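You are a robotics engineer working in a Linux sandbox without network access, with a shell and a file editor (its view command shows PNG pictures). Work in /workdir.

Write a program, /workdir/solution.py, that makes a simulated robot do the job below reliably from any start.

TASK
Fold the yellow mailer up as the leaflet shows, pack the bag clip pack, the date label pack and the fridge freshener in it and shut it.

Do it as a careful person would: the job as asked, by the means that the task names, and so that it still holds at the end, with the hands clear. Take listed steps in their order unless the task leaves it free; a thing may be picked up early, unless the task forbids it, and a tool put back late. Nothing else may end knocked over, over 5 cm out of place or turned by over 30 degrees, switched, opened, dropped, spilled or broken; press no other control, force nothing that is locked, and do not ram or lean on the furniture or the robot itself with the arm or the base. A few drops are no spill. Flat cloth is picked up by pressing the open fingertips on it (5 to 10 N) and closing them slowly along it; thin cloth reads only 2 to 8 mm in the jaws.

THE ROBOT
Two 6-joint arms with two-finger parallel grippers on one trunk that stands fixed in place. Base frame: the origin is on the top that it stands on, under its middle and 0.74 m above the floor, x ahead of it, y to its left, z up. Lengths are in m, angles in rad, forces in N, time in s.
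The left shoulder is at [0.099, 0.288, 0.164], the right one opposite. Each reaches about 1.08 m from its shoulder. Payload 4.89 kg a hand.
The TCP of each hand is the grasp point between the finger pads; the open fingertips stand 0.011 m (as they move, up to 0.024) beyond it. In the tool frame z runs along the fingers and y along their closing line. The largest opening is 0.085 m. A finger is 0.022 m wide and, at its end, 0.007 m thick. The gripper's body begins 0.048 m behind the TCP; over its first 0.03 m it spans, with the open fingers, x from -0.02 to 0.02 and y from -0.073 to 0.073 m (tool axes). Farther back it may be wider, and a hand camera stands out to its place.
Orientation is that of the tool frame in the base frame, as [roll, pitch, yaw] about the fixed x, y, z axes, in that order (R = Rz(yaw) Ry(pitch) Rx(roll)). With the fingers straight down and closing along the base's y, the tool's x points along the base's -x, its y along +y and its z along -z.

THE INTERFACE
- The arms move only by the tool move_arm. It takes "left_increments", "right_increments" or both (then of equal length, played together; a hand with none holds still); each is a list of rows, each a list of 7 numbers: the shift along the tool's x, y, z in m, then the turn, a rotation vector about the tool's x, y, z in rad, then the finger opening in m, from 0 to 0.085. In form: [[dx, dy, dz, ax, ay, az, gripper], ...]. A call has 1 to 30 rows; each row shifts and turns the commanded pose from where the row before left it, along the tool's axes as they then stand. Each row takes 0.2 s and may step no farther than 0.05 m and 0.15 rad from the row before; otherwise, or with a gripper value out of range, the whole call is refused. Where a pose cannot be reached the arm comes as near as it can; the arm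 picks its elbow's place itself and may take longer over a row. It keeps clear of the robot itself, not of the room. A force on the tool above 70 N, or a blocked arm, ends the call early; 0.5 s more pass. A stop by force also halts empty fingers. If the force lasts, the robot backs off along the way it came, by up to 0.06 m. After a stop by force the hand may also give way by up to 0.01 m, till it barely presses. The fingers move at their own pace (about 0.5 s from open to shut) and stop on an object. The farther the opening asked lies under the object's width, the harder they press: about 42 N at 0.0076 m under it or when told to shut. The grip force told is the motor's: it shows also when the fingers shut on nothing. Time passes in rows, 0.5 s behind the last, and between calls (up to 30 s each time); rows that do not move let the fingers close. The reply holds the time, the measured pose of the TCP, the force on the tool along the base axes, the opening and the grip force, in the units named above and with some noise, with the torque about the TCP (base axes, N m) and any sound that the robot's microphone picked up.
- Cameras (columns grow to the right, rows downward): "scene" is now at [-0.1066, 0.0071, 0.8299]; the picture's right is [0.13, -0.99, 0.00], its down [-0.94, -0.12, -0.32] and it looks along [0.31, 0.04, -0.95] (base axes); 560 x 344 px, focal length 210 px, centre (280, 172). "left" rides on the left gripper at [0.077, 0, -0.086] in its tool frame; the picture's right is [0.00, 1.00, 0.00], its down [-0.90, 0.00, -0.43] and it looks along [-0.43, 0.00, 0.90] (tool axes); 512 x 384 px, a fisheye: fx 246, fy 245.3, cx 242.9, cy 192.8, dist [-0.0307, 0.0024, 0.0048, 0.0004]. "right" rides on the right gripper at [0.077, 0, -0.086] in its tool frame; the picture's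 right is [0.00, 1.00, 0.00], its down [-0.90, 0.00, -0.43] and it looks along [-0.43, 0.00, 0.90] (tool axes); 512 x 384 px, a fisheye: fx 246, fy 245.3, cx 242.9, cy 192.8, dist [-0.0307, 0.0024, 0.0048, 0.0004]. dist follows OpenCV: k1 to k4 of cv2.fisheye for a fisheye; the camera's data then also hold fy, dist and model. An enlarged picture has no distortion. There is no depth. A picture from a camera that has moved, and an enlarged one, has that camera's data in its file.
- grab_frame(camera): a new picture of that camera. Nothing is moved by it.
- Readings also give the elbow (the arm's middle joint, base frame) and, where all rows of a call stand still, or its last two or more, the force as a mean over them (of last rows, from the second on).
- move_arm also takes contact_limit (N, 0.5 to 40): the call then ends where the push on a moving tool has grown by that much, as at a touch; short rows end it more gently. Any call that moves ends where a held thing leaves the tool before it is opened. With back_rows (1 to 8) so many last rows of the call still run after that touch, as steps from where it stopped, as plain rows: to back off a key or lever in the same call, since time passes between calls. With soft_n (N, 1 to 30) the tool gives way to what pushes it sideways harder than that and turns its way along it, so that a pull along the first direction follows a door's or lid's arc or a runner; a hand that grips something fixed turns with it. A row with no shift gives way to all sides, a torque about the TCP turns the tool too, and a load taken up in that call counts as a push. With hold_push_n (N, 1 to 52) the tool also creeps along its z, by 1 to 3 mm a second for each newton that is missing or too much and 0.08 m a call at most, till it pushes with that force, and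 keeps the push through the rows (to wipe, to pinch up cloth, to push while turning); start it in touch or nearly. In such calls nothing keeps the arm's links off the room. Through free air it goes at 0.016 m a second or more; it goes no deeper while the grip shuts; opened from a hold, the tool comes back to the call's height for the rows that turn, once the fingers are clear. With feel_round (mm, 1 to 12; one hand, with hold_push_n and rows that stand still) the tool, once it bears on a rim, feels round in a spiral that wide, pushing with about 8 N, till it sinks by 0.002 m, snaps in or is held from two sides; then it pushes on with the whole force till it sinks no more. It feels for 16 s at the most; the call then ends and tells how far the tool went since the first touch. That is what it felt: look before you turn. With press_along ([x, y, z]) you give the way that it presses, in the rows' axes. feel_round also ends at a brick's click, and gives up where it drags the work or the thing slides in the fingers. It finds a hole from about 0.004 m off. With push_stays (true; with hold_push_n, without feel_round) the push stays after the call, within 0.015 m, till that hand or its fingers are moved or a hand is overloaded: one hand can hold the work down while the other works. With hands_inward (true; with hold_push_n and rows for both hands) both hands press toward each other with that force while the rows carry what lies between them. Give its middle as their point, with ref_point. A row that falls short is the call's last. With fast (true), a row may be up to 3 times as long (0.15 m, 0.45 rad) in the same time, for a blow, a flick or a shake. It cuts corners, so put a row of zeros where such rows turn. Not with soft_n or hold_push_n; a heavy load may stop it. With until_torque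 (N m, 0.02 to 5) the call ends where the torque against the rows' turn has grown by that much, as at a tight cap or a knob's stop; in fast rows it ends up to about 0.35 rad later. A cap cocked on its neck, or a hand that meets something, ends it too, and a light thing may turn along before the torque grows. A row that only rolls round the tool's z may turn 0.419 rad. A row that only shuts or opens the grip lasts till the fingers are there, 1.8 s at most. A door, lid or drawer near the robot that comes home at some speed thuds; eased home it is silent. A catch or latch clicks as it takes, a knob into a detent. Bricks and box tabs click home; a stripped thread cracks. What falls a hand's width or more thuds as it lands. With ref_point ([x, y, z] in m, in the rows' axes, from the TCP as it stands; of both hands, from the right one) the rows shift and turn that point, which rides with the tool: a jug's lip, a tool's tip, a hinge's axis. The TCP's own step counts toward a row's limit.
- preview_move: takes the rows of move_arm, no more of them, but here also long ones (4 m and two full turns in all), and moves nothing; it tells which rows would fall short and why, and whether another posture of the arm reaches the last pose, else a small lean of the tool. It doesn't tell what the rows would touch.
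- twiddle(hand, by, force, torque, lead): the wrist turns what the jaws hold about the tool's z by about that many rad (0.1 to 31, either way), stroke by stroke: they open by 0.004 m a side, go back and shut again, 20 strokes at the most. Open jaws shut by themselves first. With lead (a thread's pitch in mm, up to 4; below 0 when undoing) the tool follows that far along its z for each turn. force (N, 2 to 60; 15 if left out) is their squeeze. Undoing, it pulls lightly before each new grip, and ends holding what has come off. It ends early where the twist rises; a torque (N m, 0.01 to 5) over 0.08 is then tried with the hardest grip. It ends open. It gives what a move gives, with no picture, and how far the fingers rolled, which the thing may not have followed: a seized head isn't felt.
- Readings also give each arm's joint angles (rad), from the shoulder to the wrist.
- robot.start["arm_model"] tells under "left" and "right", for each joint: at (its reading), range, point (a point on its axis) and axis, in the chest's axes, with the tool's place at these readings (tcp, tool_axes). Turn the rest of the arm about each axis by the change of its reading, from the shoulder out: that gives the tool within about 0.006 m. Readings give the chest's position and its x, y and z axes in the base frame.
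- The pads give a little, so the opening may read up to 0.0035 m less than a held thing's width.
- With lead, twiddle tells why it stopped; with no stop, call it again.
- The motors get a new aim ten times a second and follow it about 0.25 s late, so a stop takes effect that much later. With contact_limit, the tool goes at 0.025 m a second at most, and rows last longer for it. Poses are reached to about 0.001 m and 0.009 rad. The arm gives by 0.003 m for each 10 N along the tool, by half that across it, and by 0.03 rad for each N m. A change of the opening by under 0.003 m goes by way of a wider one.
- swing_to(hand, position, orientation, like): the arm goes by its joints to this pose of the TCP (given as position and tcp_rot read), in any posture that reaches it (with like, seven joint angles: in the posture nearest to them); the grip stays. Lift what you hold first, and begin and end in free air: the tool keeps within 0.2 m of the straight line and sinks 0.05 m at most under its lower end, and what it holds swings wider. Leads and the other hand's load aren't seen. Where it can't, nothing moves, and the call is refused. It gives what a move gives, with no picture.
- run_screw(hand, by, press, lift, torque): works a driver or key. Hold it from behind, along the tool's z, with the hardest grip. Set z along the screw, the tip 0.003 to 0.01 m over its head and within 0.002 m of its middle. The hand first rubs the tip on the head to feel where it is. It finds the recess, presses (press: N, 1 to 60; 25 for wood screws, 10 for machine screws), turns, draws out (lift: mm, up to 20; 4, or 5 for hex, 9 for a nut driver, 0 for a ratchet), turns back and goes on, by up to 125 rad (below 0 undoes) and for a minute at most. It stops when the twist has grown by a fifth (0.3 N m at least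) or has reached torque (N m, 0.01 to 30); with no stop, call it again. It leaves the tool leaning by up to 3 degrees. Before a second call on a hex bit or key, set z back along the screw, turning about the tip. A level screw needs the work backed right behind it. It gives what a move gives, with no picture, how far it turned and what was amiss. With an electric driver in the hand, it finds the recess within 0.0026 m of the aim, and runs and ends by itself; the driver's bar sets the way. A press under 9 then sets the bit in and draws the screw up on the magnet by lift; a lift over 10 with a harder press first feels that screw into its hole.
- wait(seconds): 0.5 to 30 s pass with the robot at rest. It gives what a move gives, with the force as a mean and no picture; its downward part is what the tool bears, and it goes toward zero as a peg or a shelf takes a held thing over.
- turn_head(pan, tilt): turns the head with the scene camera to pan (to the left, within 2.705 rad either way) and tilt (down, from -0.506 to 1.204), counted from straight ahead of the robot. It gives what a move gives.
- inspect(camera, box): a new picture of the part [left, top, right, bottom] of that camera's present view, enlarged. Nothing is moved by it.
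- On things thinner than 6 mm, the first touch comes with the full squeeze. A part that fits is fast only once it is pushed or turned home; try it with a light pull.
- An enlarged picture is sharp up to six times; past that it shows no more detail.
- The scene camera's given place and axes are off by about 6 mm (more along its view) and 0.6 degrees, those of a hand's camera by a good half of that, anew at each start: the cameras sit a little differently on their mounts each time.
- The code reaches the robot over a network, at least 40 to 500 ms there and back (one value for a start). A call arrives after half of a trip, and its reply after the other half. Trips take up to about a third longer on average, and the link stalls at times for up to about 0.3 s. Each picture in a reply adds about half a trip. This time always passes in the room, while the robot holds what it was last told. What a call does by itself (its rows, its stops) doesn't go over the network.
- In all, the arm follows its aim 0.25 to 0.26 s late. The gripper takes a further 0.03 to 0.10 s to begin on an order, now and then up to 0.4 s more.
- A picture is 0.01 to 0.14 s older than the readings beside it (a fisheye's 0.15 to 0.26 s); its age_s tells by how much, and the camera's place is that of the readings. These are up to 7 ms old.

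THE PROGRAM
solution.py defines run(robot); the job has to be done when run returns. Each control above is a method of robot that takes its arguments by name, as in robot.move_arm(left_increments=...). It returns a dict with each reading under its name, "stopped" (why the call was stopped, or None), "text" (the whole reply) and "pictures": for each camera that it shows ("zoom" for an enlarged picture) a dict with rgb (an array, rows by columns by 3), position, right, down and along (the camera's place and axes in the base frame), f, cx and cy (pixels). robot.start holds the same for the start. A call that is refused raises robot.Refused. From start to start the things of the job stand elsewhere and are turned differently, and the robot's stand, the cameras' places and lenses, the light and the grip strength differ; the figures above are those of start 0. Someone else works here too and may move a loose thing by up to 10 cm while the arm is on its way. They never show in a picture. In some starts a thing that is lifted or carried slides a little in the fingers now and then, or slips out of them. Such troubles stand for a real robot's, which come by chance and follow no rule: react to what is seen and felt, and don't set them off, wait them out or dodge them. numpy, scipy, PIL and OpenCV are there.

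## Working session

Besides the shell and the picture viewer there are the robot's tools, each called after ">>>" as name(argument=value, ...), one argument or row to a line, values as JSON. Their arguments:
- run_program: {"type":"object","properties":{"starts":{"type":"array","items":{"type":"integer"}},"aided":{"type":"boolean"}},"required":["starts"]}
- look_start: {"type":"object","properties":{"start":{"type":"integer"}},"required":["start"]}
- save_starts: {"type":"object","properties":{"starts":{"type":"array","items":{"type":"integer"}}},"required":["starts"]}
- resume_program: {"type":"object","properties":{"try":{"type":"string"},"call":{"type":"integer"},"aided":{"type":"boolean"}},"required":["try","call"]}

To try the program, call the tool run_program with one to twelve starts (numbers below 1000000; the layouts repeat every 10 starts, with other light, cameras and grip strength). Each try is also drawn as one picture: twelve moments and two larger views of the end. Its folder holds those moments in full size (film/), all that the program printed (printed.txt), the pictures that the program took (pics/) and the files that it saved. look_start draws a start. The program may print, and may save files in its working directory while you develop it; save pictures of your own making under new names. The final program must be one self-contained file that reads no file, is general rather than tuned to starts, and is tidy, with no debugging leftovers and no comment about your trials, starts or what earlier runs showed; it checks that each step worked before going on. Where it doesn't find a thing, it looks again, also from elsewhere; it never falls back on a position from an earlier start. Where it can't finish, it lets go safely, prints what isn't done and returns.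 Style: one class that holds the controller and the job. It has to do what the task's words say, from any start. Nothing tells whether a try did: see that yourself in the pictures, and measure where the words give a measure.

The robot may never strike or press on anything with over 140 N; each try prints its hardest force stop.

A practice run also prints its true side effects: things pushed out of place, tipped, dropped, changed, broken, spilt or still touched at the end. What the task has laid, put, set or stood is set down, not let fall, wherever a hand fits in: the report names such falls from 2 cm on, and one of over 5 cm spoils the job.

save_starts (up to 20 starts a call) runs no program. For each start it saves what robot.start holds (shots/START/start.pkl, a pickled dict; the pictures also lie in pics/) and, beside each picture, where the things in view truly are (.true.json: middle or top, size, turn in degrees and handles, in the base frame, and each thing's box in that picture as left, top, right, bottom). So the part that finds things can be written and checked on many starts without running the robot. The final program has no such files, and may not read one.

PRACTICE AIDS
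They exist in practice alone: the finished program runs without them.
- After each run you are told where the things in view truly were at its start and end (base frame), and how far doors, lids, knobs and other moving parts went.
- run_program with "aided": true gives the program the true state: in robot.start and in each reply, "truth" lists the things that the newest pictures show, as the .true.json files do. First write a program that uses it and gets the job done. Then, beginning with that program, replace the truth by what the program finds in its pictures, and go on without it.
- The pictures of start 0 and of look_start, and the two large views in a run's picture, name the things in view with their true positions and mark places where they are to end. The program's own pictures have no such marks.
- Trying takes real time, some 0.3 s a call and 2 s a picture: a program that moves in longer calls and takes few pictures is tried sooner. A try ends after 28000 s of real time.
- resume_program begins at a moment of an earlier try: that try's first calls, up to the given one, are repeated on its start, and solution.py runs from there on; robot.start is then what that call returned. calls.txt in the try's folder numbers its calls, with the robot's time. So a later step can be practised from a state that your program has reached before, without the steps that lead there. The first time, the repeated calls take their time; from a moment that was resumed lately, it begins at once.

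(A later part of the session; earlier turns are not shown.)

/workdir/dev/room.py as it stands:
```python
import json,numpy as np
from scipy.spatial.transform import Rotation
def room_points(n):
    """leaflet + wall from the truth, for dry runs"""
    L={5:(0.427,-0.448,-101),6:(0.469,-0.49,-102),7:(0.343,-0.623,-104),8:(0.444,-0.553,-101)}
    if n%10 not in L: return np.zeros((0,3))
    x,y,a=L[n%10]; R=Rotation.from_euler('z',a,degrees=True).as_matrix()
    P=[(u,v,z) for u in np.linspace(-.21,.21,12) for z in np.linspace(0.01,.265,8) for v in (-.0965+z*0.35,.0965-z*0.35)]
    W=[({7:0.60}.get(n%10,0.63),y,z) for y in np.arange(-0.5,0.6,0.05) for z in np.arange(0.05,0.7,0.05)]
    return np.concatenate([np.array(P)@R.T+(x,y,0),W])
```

```bash
cd /workdir && cat src/30_fold.py src/40_sides.py
```

```text
    # ---- Holding the mailer down ----

    def on_top(self, point, tool, opening=0.0):
        """The tips resting on a level face, round this point of the mailer."""
        rise = PAD[0] * abs(tool[2, 0]) + (PAD[1] + opening / 2) * abs(tool[2, 1])
        return self.at(point + rise * UP + (opening > 0) * tips_short(opening) * tool[:, 2], tool, opening)

    def press(self, hand, pose, newtons=26):
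        """From just above it, press the tips on a spot."""
        tip, tool, opening = pose
        depth = min(newtons, 26) / STIFFNESS
        self.go(hand, *[(tip + height * UP, tool, opening) for height in (0.012, 0.004, 0.0, -0.5 * depth, -depth)])
        self.bear_down(hand, newtons)

    def bear_down(self, hand, newtons):
        for _ in range(4):
            missing = newtons - self.force(hand)[2]
            if missing < 0.15 * newtons:
                return
            self.go(hand, self.shifted(hand, -UP * min(0.005, 1.1 * missing / STIFFNESS)))
        if self.force(hand)[2] < 0.5 * newtons:
            raise Failed(f"the {hand} hand finds nothing to press on")

    def release(self, hand, rise=0.03):
        """Lift the tips off; open ones have been spread by the push and so are told to open a little."""
        opening = self.opening[hand] and min(0.085, self.reply[hand + "_gripper_width"] + 0.005)
        tip, tool = self.measured(hand)
        self.move({hand: [(tip + 0.002 * UP, tool, opening)]})
        self.go(hand, self.shifted(hand, rise * UP))

    def best_path(self, hand, options, other):
        """Of several ways to do a step, given in the mailer's axes, the one with the most room."""
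        paths = [[self.at(*pose) for pose in path] for path in options]
        return max(paths, key=lambda path: self.room_for(hand, path[::3] + path[-1:], self.arm(OTHER[hand], other)))

    def hold_and_approach(self, holder, hold, start, newtons=26):
        """Press the mailer down with one hand, with the other one ready to begin. No hold: it is held already."""
        pressing = self.force(holder)[2] > 0.6 * newtons
        if hold is None or pressing and np.linalg.norm((self.measured(holder)[0] - hold[0])[:2]) < 0.012:
            self.travel(OTHER[holder], start)
            return
        for hand in HANDS:
            if self.force(hand)[2] > 5:
                self.release(hand)
        self.approach({holder: (hold[0] + 0.03 * UP, *hold[1:]), OTHER[holder]: start})
        self.press(holder, hold, newtons)

    def follow(self, hand, path, **options):
        self.go(hand, *[self.at(*pose) for pose in path], **options)

    def persist(self, step, *arguments):
        """Do a step; where it goes wrong, draw back, look again and try anew."""
        for tries_left in (3, 2, 1, 0):
            try:
                return step(*arguments)
            except Failed as trouble:
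                if not tries_left:
                    raise
                self.note("RETRY", trouble)
                self.draw_back()
                self.locate()

    def draw_back(self):
        for hand in HANDS:
            if self.force(hand)[2] > 5:
                self.release(hand)
            if self.aim[hand][0][2] < 0.12:
                self.move({hand: [self.backed(self.shifted(hand, 0), 0.12 - self.aim[hand][0][2])]}, step=0.015)

    def lean_on(self, hand, out, newtons, most):
        """Creep inward till the fingers push with this force; an edge has to be met within most."""
        tip, tool = self.aim[hand]
        for _ in range(4):
            self.go(hand, *[self.shifted(hand, 0)] * 9, hold_push_n=newtons, press_along=(tool.T @ -out).tolist())
            if (tip - self.aim[hand][0]) @ out > most:
                break
            if self.force(hand) @ out > newtons - 2.5:
                return
        raise Failed("the fingers missed the edge of the card")

    def scoop(self, hand, hold, hinge, out, length, top, cameras):
        """Take a flat panel's edge up by the friction of a pad, so that it stays a little off the table."""
        frame = turn(UP, self.place[2])
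        angles, outward = np.linspace(0.06 / length, top, int(top * length / 0.9) + 2), frame @ out
        ways = [[pad_on_edge(hinge, out, angle, length, leaning(out, 6, camera)) for angle in angles] for camera in cameras]
        tip, tool, opening = self.best_path(hand, ways, hold)[0]
        self.hold_and_approach(OTHER[hand], hold, (tip + 0.005 * outward + 0.035 * UP, tool, opening), 32)
        self.go(hand, *[(tip + 0.005 * outward + height * UP, tool, opening) for height in (0.012, 0.004, 0.001, -0.001)])
        for _ in range(4):
            if not 1.5 < self.force(hand)[2] < 5 and self.measured(hand)[0][2] > tip[2] - 0.005:
                self.go(hand, self.shifted(hand, UP * (self.force(hand)[2] - 3.5) / 2500))
        self.lean_on(hand, outward, 12, 0.016)
        off = self.aim[hand][0] - tip
        for low, high in zip(angles, angles[1:]):
            shares = np.linspace(0, 1, 11)[1:] ** 1.5 if low == angles[0] else np.array([0.12, 0.3, 0.55, 0.8, 1.0])
            poses = [self.at(*pad_on_edge(hinge, out, angle, length, frame.T @ tool)) for angle in low + shares * (high - low)]
            self.go(hand, *[(at + off, tool, opening) for at, _, _ in poses])
            if self.force(hand) @ outward < 1.8:
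                break
            radial = np.cos(np.radians(high)) * outward + np.sin(np.radians(high)) * UP
            off = off + 0.00015 * (self.force(hand) @ radial - 11) * outward
        self.check("scooped", hand)
        self.go(hand, self.shifted(hand, 0.008 * outward), self.shifted(hand, 0.025 * outward + 0.02 * UP))

    def free_edge(self, panel, point, hinge, out):
        """Angle and distance from a crease to the underside of a free edge, as the card now stands."""
        rotation, shift = panel_frames((0, 0, 0), self.creases)[panel]
        chord = rotation @ point + shift - hinge - CARD / 2 * UP
        return np.degrees(np.arctan2(chord[2], chord @ out)), np.hypot(chord[2], chord @ out)

    def under_edge(self, hinge, out, angle, length, tool):
        """How far the tips can reach past an edge and still clear the table."""
        room = on_edge(hinge, out, angle, length, tool)[2] - PAD[0] * abs(tool[2, 0]) - 0.002
        if room < 0.003:
            raise Failed("the card lies too flat for a finger to get under it")
        return min(0.022, room / -tool[2, 2])

    # ---- Front and back walls ----

    def work_line(self):
        """Where across the blank the left hand fits in between the mast and its own base."""
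        return max(0.026, self.place[1] - 0.123)

    def hold_floor(self):
        return self.on_top(np.array([self.work_line() + 0.004, 0.034, CARD]), leaning(unit(X + Y), 25, unit(X + Y)))

    def scoop_end(self, end):
        """Lift the edge of the front wall (end -1) or of the tuck flap (end 1) off the table."""
        length, top = (WALL, 48) if end < 0 else (FLAP_END - LID, 39)
        self.scoop("left", self.hold_floor(), np.array([self.work_line(), -HALF_Y if end < 0 else LID, 0]), end * Y, length, top, (X, -X))
        self.creases.update({"front": 20} if end < 0 else {"lid": 8})

    def hold_side(self):
        return self.on_top(np.array([0.205, 0, CARD]), leaning(X, 12, X), 0.062)

    def overhangs(self):
        return self.at(FLAP_END * Y, np.eye(3))[0][0] > self.table[1] + 0.04

    def raise_back(self):
        """Swing back wall, lid and flap up by the flap's edge, without sliding on it, so that the lid stays straight."""
        hinge, outward = np.array([0.055, HALF_Y, 0]), turn(UP, self.place[2]) @ Y
        start, length = self.free_edge("flap", FLAP_END * Y, hinge, Y)

        def tool(angle):
            return leaning(Y, 40 if self.overhangs() else np.interp(angle, (28, 70), (8, 35)), -Y)

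        overlap = 0.025 if self.overhangs() else self.under_edge(hinge, Y, start, length, tool(start))
        first = self.at(on_edge(hinge, Y, start, length, tool(start), overlap), tool(start))
        self.hold_and_approach("right", self.hold_side(), self.backed((first[0] + 0.01 * outward, *first[1:]), 0.05))
        self.go("left", *[self.backed((first[0] + 0.01 * outward, *first[1:]), back) for back in (0.008, 0)])
        if self.overhangs():
            self.go("left", first)
        else:
            self.lean_on("left", outward, 5, 0.03)
        off = self.aim["left"][0] - first[0]
        poses = [self.at(on_edge(hinge, Y, angle, length - 0.0025 * min(1, (angle - start) / 12), tool(angle), overlap), tool(angle))
                 for angle in start + (58 - start) * np.linspace(0, 1, 26)[1:] ** 1.3]
        self.go("left", *[(tip + off, *rest) for tip, *rest in poses])
        self.check("rising", "left")
        radius = length - overlap + 0.003
        self.follow("left", [(on_panel(hinge, Y, angle, radius + 0.00006 * (angle - 60), tool(angle)), tool(angle)) for angle in range(64, 137, 6)])
        self.check("up", "left")
        self.follow("left", [(on_panel(hinge, Y, angle, radius, tool(angle)), tool(angle)) for angle in range(124, 63, -12)] +
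                    [(on_panel(hinge, Y, 56, length + 0.03, tool(90)), tool(90))])
        self.creases["back"] = 62

    def fold_back(self):
        hinge, start = np.array([0.08, HALF_Y, 0]), self.creases["back"]
        angles = [start - 10, *np.linspace(start, 124, 8), *OVERFOLD]
        tools = [leaning(Y, np.interp(angle, (70, 140), (46, 30)), Y) for angle in angles]
        poses = [self.at(on_panel(hinge, Y, angle, overfold_radius(angle), tool), tool) for angle, tool in zip(angles, tools)]
        self.hold_and_approach("right", self.hold_side(), self.backed(poses[0], 0.05))
        self.bear_down("right", 38)
        self.go("left", *poses, step=0.02)
        self.check("over", "left")
        self.go("left", *poses[-4::-2], poses[0], self.backed(poses[0], 0.05), step=0.025)
        self.creases["back"] = 84

    def fold_front(self):
        hinge, tool = np.array([self.work_line(), -HALF_Y, 0]), leaning(-Y, 28, -Y)
        start = self.creases["front"]
        overlap = min(0.014, self.under_edge(hinge, -Y, start, WALL, tool))
        first = on_edge(hinge, -Y, start, WALL, tool, overlap) - 0.012 * Y
        self.hold_and_approach("right", self.hold_floor(), self.at(first + 0.04 * UP, tool))
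        self.bear_down("right", 40)
        rising = [(on_edge(hinge, -Y, angle, WALL - 0.002, tool, overlap), tool) for angle in np.arange(start, 60, 8)]
        over = [(on_panel(hinge, -Y, angle, min(overfold_radius(angle), 0.063), tool), tool) for angle in (*range(65, 125, 10), *OVERFOLD)]
        self.follow("left", [(first, tool)] + rising + over, step=0.012)
        self.check("over", "left")
        self.follow("left", over[-4::-2] + over[:1] + [(over[0][0] + 0.06 * UP, tool)], step=0.02)
        self.creases["front"] = 84

    # ---- Moving the box by one of its walls ----

    def box_room(self, hand, grip, route):
        """The room that an arm has while it leads the box along a route with this grip."""
        here, rooms = self.place, []
        for self.place in route:
            pose = self.at(*grip)
            room = self.room_for(hand, [pose], self.arm(OTHER[hand], self.rest_poses(OTHER[hand])[0]))
            if room > -1:
                room = min(room, point_gap(tuple(part[:9] for part in self.arm(hand, pose)), self.obstacles()))
            rooms.append(room)
        self.place = here
        return min(rooms)

    def pinch(self, hand, grip, thickness):
        """Take a wall between the fingers from above."""
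        tip, tool, opening = self.at(*grip)
        self.travel(hand, (tip + 0.055 * UP, tool, opening))
        self.go(hand, *[(tip + height * UP, tool, opening) for height in (0.04, 0.025, 0.01, 0, 0)])
        self.go(hand, (tip, tool, 0.0))
        if abs(self.reply[hand + "_gripper_width"] - thickness + 0.0015) > 0.003:
            raise Failed("the fingers missed the wall")

    def lead(self, hand, grip, goal):
        """Slide the box, held by a wall, to another place."""
        poses = []
        for self.place in route_between(self.place, goal):
            poses.append(self.at(*grip[:2]))
        self.go(hand, *poses, poses[-1])

    def unpinch(self, hand):
        self.go(hand, self.shifted(hand, 0, 0.035))
        self.go(hand, self.shifted(hand, 0.065 * UP), step=0.025)

    def shift_box(self, goal):
        route = route_between(self.place, goal)
        grips = [(hand, (np.array([x, -HALF_Y, 0.045]), axes(-UP, camera), 0.04))
                 for hand in HANDS for x in (0.05, -0.05) for camera in (X, -X)]
        hand, grip = max(grips, key=lambda each: self.box_room(*each, route[[0, len(route) // 2, -1]]))
        self.note("shift", hand, grip[0], grip[1][:, 0], self.box_room(hand, grip, route))
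        self.draw_back()
        self.make_way(hand)
        self.pinch(hand, grip, CARD)
        self.lead(hand, grip, goal)
        self.unpinch(hand)

    # ---- Ears and side walls ----

    def hold_inside(self, x):
        return self.on_top(np.array([x, 0, CARD]), leaning(-Y, 4, -Y), 0.05)

    def fold_ear(self, side, end, hold):
        hand, wall = HANDS[side > 0], "back" if end > 0 else "front"
        path = [self.at(*pose) for pose in ear_path(side, end, self.creases[wall], 150)]
        self.hold_and_approach(OTHER[hand], hold, self.backed(path[0], 0.04))
        self.go(hand, *path, path[-1], step=0.014)
        self.check("ear", hand)
        self.go(hand, *path[-3:12:-2], path[12], self.backed(path[12], 0.09), step=0.02)
        self.creases[wall + " ear", side] = 78

    def scoop_side(self, side, hold):
        self.scoop(HANDS[side > 0], hold, np.array([side * 0.18, 0, 0]), side * X, SIDE_END - 0.18, 50, (-Y,))
        self.creases["top", side] = self.creases["inner", side] = 10

    def raise_side(self, side, hold):
        """Swing outer and inner wall up together by the free edge."""
        hand, out, hinge = HANDS[side > 0], side * X, np.array([side * HALF_X, 0, 0])
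        start, length = self.free_edge(("inner", side), SIDE_END * out, hinge, out)
        tool, outward = leaning(out, 10, -Y), turn(UP, self.place[2]) @ out
        overlap = min(0.018, self.under_edge(hinge, out, start, length, tool))
        first = self.at(*pad_on_edge(hinge, out, start, length, tool, 0.06, overlap))
        self.hold_and_approach(OTHER[hand], hold, self.backed((first[0] + 0.008 * outward, *first[1:]), 0.04))
        self.go(hand, *[self.backed((first[0] + 0.008 * outward, *first[1:]), back) for back in (0.008, 0)])
        self.lean_on(hand, outward, 5, 0.025)
        off = self.aim[hand][0] - first[0]
        poses = [self.at(*pad_on_edge(hinge, out, angle, length - 0.002 * min(1, (angle - start) / 12), tool, 0.06, overlap))
                 for angle in start + (94 - start) * np.linspace(0, 1, 28)[1:] ** 1.3]
        self.go(hand, *[(tip + off, *rest) for tip, *rest in poses[:16]])
        self.check("rising", hand)
        self.go(hand, *[(tip + off, *rest) for tip, *rest in poses[16:]])
        self.check("up", hand)
        self.go(hand, *poses[-3:15:-3], self.shifted(hand, 0.07 * outward + 0.04 * UP))
        self.creases["outer", side] = 36

    def roll_side(self, side, hold):
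        hand = HANDS[side > 0]
        path = [self.at(*pose) for pose in roll_path(side, self.creases["outer", side] - 8)]
        self.hold_and_approach(OTHER[hand], hold, self.backed(path[0], 0.05))
        self.go(hand, *path[:-9], step=0.012)
        for index in range(-9, 0):
            self.go(hand, path[index], step=0.006)
            if index % 2:
                self.check("roll", hand)
        self.go(hand, self.shifted(hand, 0, 0.0))
        self.check("locked", hand)
        self.unpinch(hand)
        self.creases.update({(panel, side): 90 for panel in ("outer", "top", "inner", "front ear", "back ear")})
```

```bash
cd /workdir && cat dev/dbg.py dev/t1.py; cat dev/lib.py
```

```text
import os, pickle, copy, sys, time
np.set_printoptions(precision=4, suppress=True, linewidth=200)
LOG = open('log.txt', 'w')
def log(*a): print(*a, file=LOG, flush=True)
START = int(os.path.basename(os.getcwd()).split('start')[-1].split('_')[0]) if 'start' in os.getcwd() else int(os.environ.get('START', 5))
TABLES = {0:(-.33,.39,-.62,.72),1:(-.38,.34,-.58,.77),2:(-.33,.39,-.63,.72),3:(-.33,.39,-.63,.72),4:(-.33,.39,-.63,.72),9:(-.38,.34,-.67,.68),
          5:(-.10,.61,-.72,.62),6:(-.10,.62,-.82,.53),7:(-.14,.58,-.87,.48),8:(-.10,.62,-.82,.53)}
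def crease_key(n):
    w = n.split()[2:]
    s = {'right': 1, 'left': -1}.get(w[0])
    if s is None: return {'front wall': 'front', 'back wall': 'back', 'lid': 'lid', 'tuck flap': 'flap'}.get(' '.join(w))
    return ({'outer wall': 'outer', 'wall top': 'top', 'inner wall': 'inner', 'front ear': 'front ear', 'back ear': 'back ear', 'lid wing': 'wing'}[' '.join(w[1:])], s)
def short(k): return k if isinstance(k, str) else ('R' if k[1] > 0 else 'L') + ''.join(x[0] for x in k[0].split()) + ('' if ' ' in k[0] else k[0][1:3])
class Dev(MailerJob):
    KEEP = 'aim opening place creases packs room table'.split()
    verbose = True
    def __init__(s, robot):
        super().__init__(robot); s.S = {}; s.n = 0
    def truth_room(s):
        sys.path.insert(0, '/workdir/dev'); from room import room_points
        s.room = room_points(START); s.table = TABLES[START % 10]
    def resume(s, run):
        S = pickle.load(open('/workdir/runs/%s/state.pkl' % run, 'rb')); k = min(S, key=lambda t: abs(t - s.reply['clock']))
        log('resumed', k, s.reply['clock']); s.__dict__.update(S[k])
    def save(s):
        s.S[s.reply['clock']] = copy.deepcopy({k: v for k, v in s.__dict__.items() if k not in ('robot', 'reply', 'S', 'n', 'random', 'pictures', 'verbose')})
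        pickle.dump(s.S, open('state.pkl', 'wb'))
    def mark(s, name):
        s.save(); log('#### MARK', name, 'clock', s.reply['clock'])
    def loc(s, p): return turn(UP, -s.place[2]) @ (p - (s.place[0], s.place[1], 0))
    def move(s, paths, step=0.045, **o):
        r = super().move(paths, step, **o)
        import traceback; caller = [f.name for f in traceback.extract_stack()[::-1] if f.name not in ('move', 'go', 'go_both', 'follow')][0]
        if s.verbose or r:
            for h, poses in paths.items():
                p, R = s.measured(h); M = turn(UP, -s.place[2])
                snd = [l for l in s.reply['text'].split('\n') if not l.startswith(('left', 'right', 'clock', 'chest', 'head', 'truth', 'stops so far', 'stopped'))]
                log('%.1f' % s.reply['clock'], caller, h[0], np.round(s.loc(p) * 1000).astype(int), 'e', np.round(M @ (p - poses[-1][0]) * 1000, 1), 'F', np.round(M @ s.force(h)).astype(int),
                    'w%.0f' % (s.reply[h + '_gripper_width'] * 1000), ('H%s' % np.round(M @ s.force(OTHER[h])).astype(int) if len(paths) == 1 and np.linalg.norm(s.force(OTHER[h])) > 2 else ''), (str(r)[15:300 if s.n < 1 else 60] if r else ''), *[x[:120] for x in snd], *([s.reply['text'].split('out of reach')[1][:220]] if r == 'out of reach' else []))
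        s.n += bool(r); s.save()
        return r
    def parking(s, name, free):
        r = super().parking(name, free); log('PARK', name, r); return r
    def drag_pack(s, name, free):
        a = s.packs[name].copy(); super().drag_pack(name, free); log('PARK drag', name, a, s.packs.get(name))
    def stroke(s, route):
        r = super().stroke(route); log('STROKE', s.place, len(r['left']), len(route), [(np.round(s.loc(p[0][0]) * 1000), p[0][1][0, 2].round(1)) for p in r.values()]); return r
    frozen = False
    def take_aim(s, h):
        if not s.frozen: super().take_aim(h)
    def note(s, *a): log('  note', *a)
    def truth(s, *cams):
        T = {}
        for c in cams:
            for t in s.robot.grab_frame(camera=c).get('truth', []): T[t['name']] = t
        return T
    def show(s, T, tag):
        o = []
        for n, t in T.items():
            if 'now' in t and abs(t['now']) > 1.4: o.append('%s=%.0f' % (short(crease_key(n)), t['now']))
            elif n == 'yellow mailer': o.insert(0, 'M%s/%s/t%s' % (np.round(s.loc(np.array(t['centre'])) * 1000), t['yaw'], t['tilt']))
        log('  TRUTH', tag, *o)
    def check(s, tag, *cams):
        T = s.truth(*(cams or ('left', 'right'))); s.show(T, tag); return T
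    def locate(s, *a, **k):
        T = s.truth('left', 'right', 'scene'); s.show(T, 'locate')
        if 'yellow mailer' in T:
            yaws = [np.degrees(np.arctan2(t['axis'][1], t['axis'][0])) for n, t in T.items() if n == 'yellow mailer back wall']
            m = T['yellow mailer']; yaw = m['yaw']
            for n, sg in (('yellow mailer back wall', 1), ('yellow mailer front wall', -1)):
                if n in T and abs(m['tilt']) < 1:
                    a = np.degrees(np.arctan2(sg * T[n]['axis'][1], sg * T[n]['axis'][0]))
                    if abs((a - yaw + 180) % 360 - 180) < 1: yaw = yaw + 0.5 * ((a - yaw + 180) % 360 - 180)
            s.place = np.array([m['centre'][0], m['centre'][1], yaw])
        else: log('  NO MAILER IN VIEW')
        for n, t in T.items():
            if 'now' in t: s.creases[crease_key(n)] = t['now']
        s.save()
    def find_packs(s):
        for n, t in s.truth('left', 'right', 'scene').items():
            if n in PACKS: s.packs[n] = np.array([*t['centre'][:2], t['yaw']])
    def look_at_pack(s, hand, name):
        t = s.truth(hand).get(name)
        if t: s.packs[name] = np.array([*t['centre'][:2], s.packs[name][2] + (t['yaw'] - s.packs[name][2] + 90) % 180 - 90])
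        return True
    def seed(s):
        s.truth_room()
        L = {5: ((.193, -.019, -72.4), (.088, .272, -177), (.251, .233, -133), (.109, -.266, -61))}
        d = pickle.load(open('/workdir/dev/layouts.pkl', 'rb'))[START % 10]
        s.place = np.array(d['yellow mailer']); s.packs = {n: np.array(d[n]) for n in PACKS if n in d}


def run(robot):
    j = Dev(robot)
    try: main(j)
    except Exception as e:
        import traceback; log('FAIL', repr(e), [(f.name, f.lineno) for f in traceback.extract_tb(e.__traceback__)][1:]); print('FAIL', repr(e))


def main(j):
    j.resume('043_start5'); hand = 'right'; j.locate(); j.creases['outer', 1] = 90
    j.release('left', 0.1)
    for end, x in ((1, 0.045), (-1, 0.02)):
        hinge = np.array([x, end * HALF_Y, 0]); tool = leaning(end * Y, 33, end * Y)
        start = j.creases['back' if end > 0 else 'front']
        P = lambda a: j.at(on_panel(hinge, end * Y, a, 0.062, tool), tool)
        j.travel('left', j.backed(P(start - 14), 0.03)); j.go('left', P(start - 14))
        for a in np.arange(start + 2, 101, 6):
            j.move({'left': [P(a)] * 2}); j.check('push', 'right'); log('   w', j.reply['right_gripper_width'])
            if abs(j.force('left')[0]) > 30: break
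        j.move({'left': [P(start - 10), j.backed(P(start - 14), 0.04)]}); j.check('off', 'right')
    j.robot.inspect(camera='right', box=[150, 90, 350, 240])
import sys,glob,pickle,numpy as np
sys.path.insert(0,'/workdir/dev')
exec(''.join(open(f).read() for f in sorted(glob.glob('/workdir/src/*.py'))))
np.set_printoptions(precision=3, suppress=True, linewidth=200)
from room import room_points
class R:
    start=pickle.load(open('/workdir/shots/5/start.pkl','rb'))
def job(place,start=7,**cr):
    j=MailerJob(R()); j.place=np.array(place,float); j.room=room_points(start); j.table=(-.14,.58,-.87,.48); return j
def gaps(j,hand,pose,other=None):
    """joints,self,mast,other,room | card vs links, card vs hand body"""
    q=joints_for(hand,*pose[:2])
    if q is None: return None
    o=j.arm(OTHER[hand],other or j.rest_poses(OTHER[hand])[0])
    c=j.clearances(hand,q,pose[2],o,j.room)[:5]
    arm=arm_at(hand,q,pose[2])[2]; pts=j.obstacles(packs=False)[:-len(j.room)-1]
    if not len(pts): return np.round(np.r_[c,1,1]*1000).astype(int)
    return np.round(np.r_[c,point_gap(tuple(p[:8] for p in arm),pts),point_gap(tuple(p[[8,9,12]] for p in arm),pts)]*1000).astype(int)
```

```bash
cd /workdir && cat src/20_packs.py; cat dev/cn.sh dev/last.sh dev/dr.sh; ls runs | tail -8
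```

```text
    # ---- Taking up and setting down a pack ----

    @staticmethod
    def grasp_pose(name, place, style, base=0.0):
        """The hand round a pack that lies at this place and height. style: camera's end, lean along and across."""
        end, along, across = style
        tool = turn(UP, place[2]) @ turn(X, across) @ leaning(X, along, end * X)
        width = PACKS[name][1]
        low = 0.003 + PAD[0] * abs(np.sin(np.radians(along))) + width / 2 * abs(np.sin(np.radians(across)))
        return np.array([place[0], place[1], base + low]) + tips_short(width) * tool[:, 2], tool, width + 0.022

    @staticmethod
    def backed(pose, distance):
        return pose[0] - distance * pose[1][:, 2], pose[1], pose[2]

    def rest_poses(self, hand):
        """Where a hand can wait; the first is the usual one."""
        side = 1 if hand == "left" else -1
        spots = ((0.36, 0.40, 0.38), (0.20, 0.78, 0.45), (-0.05, 0.80, 0.45), (0.35, 0.05, 0.42), (0.10, 0.10, 0.42))
        return [(np.array([x, side * y, z]), axes(-UP, unit((0.06 - x, side * (0.42 - y), 0))), self.opening[hand])
                for x, y, z in spots]

    def room_at(self, hand, poses):
        """The room on these poses with the other hand waiting at the best place, and that place."""
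        best = (-1.0, None)
        for wait in self.rest_poses(OTHER[hand]):
            room = self.room_for(hand, poses, self.arm(OTHER[hand], wait))
            if room > best[0]:
                best = (room, wait)
            if room > 0.012:
                break
        return best

    def grasp_room(self, hand, name, place, style):
        pose = self.grasp_pose(name, place, style)
        others = [pack_points(*pack) for pack in self.packs.items() if pack[0] != name]
        room, wait = self.room_at(hand, [pose, self.backed(pose, 0.06)])
        if others and room > -1:
            room = min(room, point_gap(self.arm(hand, pose), np.concatenate(others)))
        return room, wait

    def holds(self, hand, name):
        return abs(self.reply[hand + "_gripper_width"] + 0.001 - PACKS[name][1]) < 0.005

    def take(self, hand, name, style):
        """Pick a pack up from the table. Returns whether the hand has it."""
        place = self.packs[name]
        self.make_way(hand, self.grasp_room(hand, name, place, style)[1])
        self.travel(hand, self.backed(self.grasp_pose(name, place, style), 0.06))
        if not self.look_at_pack(hand, name) or np.abs((self.packs[name] - place) / (0.02, 0.02, 20)).max() > 1:
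            return False
        pose = self.grasp_pose(name, self.packs[name], style)
        self.go(hand, self.backed(pose, 0.035), self.backed(pose, 0.024), step=0.02)
        if self.move({hand: [pose]}, contact_limit=8) and self.measured(hand)[0][2] > pose[0][2] + 0.005:
            self.go(hand, self.backed(pose, 0.06))
            return False
        self.go(hand, self.shifted(hand, 0, PACKS[name][1] - 0.008))
        if self.holds(hand, name):
            self.move({hand: [self.shifted(hand, 0.045 * UP)]}, step=0.015)
        if self.holds(hand, name):
            del self.packs[name]
            return True
        self.go(hand, self.shifted(hand, 0, pose[2]))
        self.go(hand, self.backed(pose, 0.06))
        return False

    def set_down(self, hand, name, pose, spread):
        """Lower the pack in the hand till it lies at this pose, let go and draw back."""
        tip, tool, squeeze = pose[0], pose[1], self.opening[hand]
        self.move({hand: [(tip + 0.010 * UP, tool, squeeze)] * 2}, step=0.015)
        if self.holds(hand, name):
            self.move({hand: [(tip - 0.008 * UP, tool, squeeze)]}, step=0.003, contact_limit=4)
        done = self.holds(hand, name) and abs(self.measured(hand)[0][2] - tip[2]) < 0.0075
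        self.go(hand, self.shifted(hand, 0, PACKS[name][1] + spread))
        self.go(hand, self.backed(self.shifted(hand, 0), 0.06), step=0.02)
        return done

    def grasps(self, name, place, leans=(0,), least=0.008):
        """Each (hand, style) that can take a pack at this place, the roomiest and most upright first."""
        if nearest(pack_points(name, place), BASES) < 0.145:
            return []
        found = []
        for hand in HANDS:
            for style in [(end, along, 0) for end in (1, -1) for along in leans]:
                room = self.grasp_room(hand, name, place, style)[0]
                if room > least:
                    found.append((min(room, 0.025) - 0.0003 * abs(style[1]) + 0.005 * (place[1] > 0) * (hand == "left"), hand, style))
        return [grasp[1:] for grasp in sorted(found, reverse=True)]

    def free_spots(self, name):
        """Spots on the table that are clear of the other packs and the fixed things, the nearest first."""
        near, far, right, left = self.table
        taken = np.concatenate([pack_points(*pack) for pack in self.packs.items() if pack[0] != name] + [self.room])
        spots = [np.array([x, y, 0]) for x in np.arange(near + 0.06, far - 0.06, 0.025) for y in np.arange(right + 0.08, left - 0.08, 0.025)]
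        spots = [spot for spot in spots if nearest(spot[None], taken) > 0.10 and np.hypot(*spot[:2]) > 0.115
                 and nearest(spot[None], BASES) > 0.19]
        return sorted(spots, key=lambda spot: np.linalg.norm(spot[:2] - self.packs[name][:2]))

    def parking(self, name, keep_free):
        """A hand, a grasp and a place for putting a pack aside, or None."""
        spots = [spot for spot in self.free_spots(name) if nearest(spot[None], keep_free) > 0.08]
        spots.sort(key=lambda spot: abs(spot[1]) + 0.5 * abs(spot[0] - 0.1) + 0.3 * np.linalg.norm(spot[:2] - self.packs[name][:2]))
        for hand, style in self.grasps(name, self.packs[name], (0, 15, -15, 30, -30)):
            waiting = self.arm(OTHER[hand], self.grasp_room(hand, name, self.packs[name], style)[1])
            for spot in spots:
                for goal in [spot + (0, 0, angle) for angle in range(0, 360, 45)]:
                    if all(self.room_for(hand, [self.grasp_pose(name, goal, way, height)], waiting) > 0.015
                           for way in (style, (style[0], 0, 0)) for height in (0, 0.05)):
                        return hand, style, goal
        return None

    def drag_pack(self, name, keep_free):
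        """With a fingertip on it, slide a pack that no hand gets round to a spot where one does."""
        place, height = self.packs[name], PACKS[name][2]
        points = pack_points(name, place)
        lying = np.concatenate([pack_points(*pack) for pack in self.packs.items() if pack[0] != name]
                               + [self.obstacles(lowest=0.0, packs=False)])

        def cost(spot):
            way = np.concatenate([points + (spot - place) * (share, share, 0) for share in np.linspace(0.15, 1, 10)])
            blocked = nearest(way, lying) < 0.009 or nearest(way, BASES) < min(0.1, nearest(points, BASES)) or nearest(way, MAST[0][:1]) < 0.06
            return np.linalg.norm((spot - place)[:2]) + blocked + 0.15 * (nearest(way[-len(points):], keep_free) < 0.03)

        for spot in sorted(self.free_spots(name)[:120], key=cost):
            goal = np.array([spot[0], spot[1], place[2]])
            if np.linalg.norm((goal - place)[:2]) < 0.03 or not self.grasps(name, goal, least=0.015):
                continue
            for lean in (8, 22, 40):
                options = []
                for hand in HANDS:
                    for toward in range(0, 360, 45):
                        for camera in (toward + 90, toward - 90, toward + 180):
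                            tool = leaning(heading(toward), lean, heading(camera))
                            top = height + sum(half * abs(tool[2, i]) for i, half in enumerate(PAD))
                            poses = [(np.array([at[0], at[1], top + rise]), tool, 0.0) for at, rise in ((place, 0.04), (place, 0), (goal, 0), (goal, 0.04))]
                            options.append((*self.room_at(hand, poses), hand, poses))
                room, wait, hand, poses = max(options, key=lambda option: option[0])
                if room > 0.012:
                    self.make_way(hand, wait)
                    self.travel(hand, poses[0])
                    if self.look_at_pack(hand, name) and np.linalg.norm((self.packs[name] - place)[:2]) < 0.02:
                        self.press(hand, (poses[1][0] + (self.packs[name] - place) * (1, 1, 0), *poses[1][1:]), 9)
                        self.move({hand: [self.shifted(hand, (goal - self.packs[name]) * (1, 1, 0))] * 2}, step=0.012)
                        self.release(hand, 0.05)
                        self.packs[name] = goal
                        if self.look_at_pack(hand, name):
                            return
                    self.find_packs()
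                    return
        raise Failed(f"no hand can get at the {name}")

    def put_aside(self, keep_free):
        """Move the packs that lie where the blank has to go."""
        for _ in range(10):
            in_the_way = [name for name, place in self.packs.items() if nearest(pack_points(name, place), keep_free) < 0.015]
            if not in_the_way:
                return
            plans = [(name, self.parking(name, keep_free)) for name in in_the_way]
            name, plan = min(plans, key=lambda each: each[1] is None)
            if plan is None:
                self.drag_pack(name, keep_free)
                continue
            hand, style, goal = plan
            if self.take(hand, name, style):
                pose = self.grasp_pose(name, goal, style)
                if self.carry(hand, name, pose[0] + 0.045 * UP, pose[1]) and self.set_down(hand, name, pose, 0.022):
                    self.packs[name] = goal
                    continue
            self.find_packs()
        raise Failed("the packs could not be put out of the blank's way")

    def carry(self, hand, name, tip, tool):
        """Take the pack in the hand to a pose. Returns whether the hand still has it."""
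        try:
            self.travel(hand, (tip, tool, self.opening[hand]))
        except Failed:
            if self.holds(hand, name):
                raise
        return self.holds(hand, name)

    # ---- Sliding the flat blank ----

    def blank_route(self):
        """A way for the blank to the place for its first folds that keeps clear of the fixed things."""
        ways = []
        for laps in (-360, 0, 360):
            goal = FOR_WALLS + (0, 0, laps)
            for middle in (None, (0.21, 0.06), (0.21, -0.02), (0.21, 0.12)):
                between = [] if middle is None else [np.array([*middle, self.place[2]]), np.array([*middle, goal[2]])]
                route = route_between(self.place, *between, goal)
                swept = np.concatenate([placed(FLAT_POINTS, place) for place in route[1::2]])
                low = self.room[self.room[:, 2] < 0.03]
                cost = len(route) + 3000 * max(0, 0.03 - nearest(low, swept) if len(low) else 0)
                cost += 15 * sum(nearest(pack_points(*pack), swept) < 0.015 for pack in self.packs.items())
                ways.append((cost, route))
        return min(ways, key=lambda way: way[0])[1]

    def stroke(self, route):
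        """The poses of both hands, far apart on the blank, that take it as far as possible along its route."""
        near, far = self.table[:2]
        spots = [np.array([side * x, y, 0]) for side in (1, -1) for x, y in
                 ((0.218, 0), (0.14, 0), (0.124, -0.088), (0.124, 0.088), (0.122, 0.19), (0.06, -0.093), (0.05, 0.272),
                  (0.06, 0.093), (0.06, 0))]
        marks = [*range(0, len(route) - 1, 3), len(route) - 1]
        reaches = {hand: [] for hand in HANDS}
        for hand in HANDS:
            away = self.arm(OTHER[hand], self.rest_poses(OTHER[hand])[2])
            for spot, tool in [(spot, leaning(X, lean, -X)) for spot in spots for lean in (8, 25)]:
                path, arms = [(placed(spot, place) + PAD[0] * abs(tool[2, 0]) * UP, tool, 0.0) for place in route], []
                for pose in [path[index] for index in marks]:
                    if not near + 0.02 < pose[0][0] < far - 0.02 or self.room_for(hand, [pose], away) < 0.008:
                        break
                    arms.append(self.arm(hand, pose))
                reaches[hand].append((path, arms))
        best = (0, None)
        for (left, left_arms), (right, right_arms) in [(a, b) for a in reaches["left"] for b in reaches["right"]]:
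            apart, count = min(0.34, np.linalg.norm(left[0][0] - right[0][0])), 0
            if apart < 0.19 or left[0][0][1] < right[0][0][1] - 0.05:
                continue
            for index, one, two in zip(marks, left_arms, right_arms):
                if (capsule_gaps(one, two) - OTHER_MARGIN).min() < 0.015:
                    break
                count = index + 1
            worth = (count + 3) * apart ** 2 - 0.01 * (left[0][0][2] + right[0][0][2]) / PAD[0]
            if count > 1 and worth > best[0]:
                best = (worth, {"left": left[:count], "right": right[:count]})
        if best[1] is None:
            raise Failed("the hands find no hold on the blank to slide it")
        return best[1]

    def slide_blank(self):
        """With a fingertip of each hand pressed on it, slide and turn the blank to the place for its first folds."""
        for _ in range(14):
            off = self.place - FOR_WALLS
            if np.hypot(*off[:2]) < 0.008 and abs((off[2] + 180) % 360 - 180) < 3:
                return
            route = self.blank_route()
            self.put_aside(np.concatenate([placed(FLAT_POINTS, place) for place in
                                           (*route[::2], *route_between(FOR_WALLS, FOR_RIGHT, FOR_LEFT)[::3])]))
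            paths = self.stroke(route)

            def level(pose, height):
                return pose[0] + height * UP, pose[1], 0.0

            self.approach({hand: level(paths[hand][0], 0.035) for hand in HANDS})
            self.go_both({hand: [level(paths[hand][0], z) for z in (0.015, 0.006, 0.002, -0.001, -0.003)] for hand in HANDS})
            depth = {hand: -0.003 - np.clip((20 - self.force(hand)[2]) / STIFFNESS, -0.002, 0.004) for hand in HANDS}
            self.move({hand: [level(pose, depth[hand]) for pose in paths[hand][:1] + paths[hand] + paths[hand][-1:]] for hand in HANDS})
            self.go_both({hand: [self.shifted(hand, 0.01 * UP), self.shifted(hand, 0.06 * UP)] for hand in HANDS})
            self.place = route[len(paths["left"]) - 1].copy()
            self.locate()
        raise Failed("the blank could not be slid to where both hands reach it")
# call number of a clock in a run
grep " $2 s " /workdir/runs/$1*/calls.txt | head -1
d=$(ls -d /workdir/runs/*/ | tail -1); echo $d; tail -${1:-60} $d/log.txt | cut -c1-330
cd /workdir; export OMP_NUM_THREADS=1 OPENBLAS_NUM_THREADS=1
echo $* | tr ' ' '\n' | xargs -P2 -I{} sh -c 'python3 dev/dry.py {} > /tmp/o{}.txt 2>&1'
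for s in $*; do echo == $s; grep -h "${G:-STROKE\|FAIL}" /tmp/d$s/log.txt | cut -c1-220; grep -v ^FAIL /tmp/o$s.txt | tail -4 | cut -c1-220; done
038_start5
039_start5
040_start5
041_start5
042_start5
043_start5
044_start5
045_start5
```

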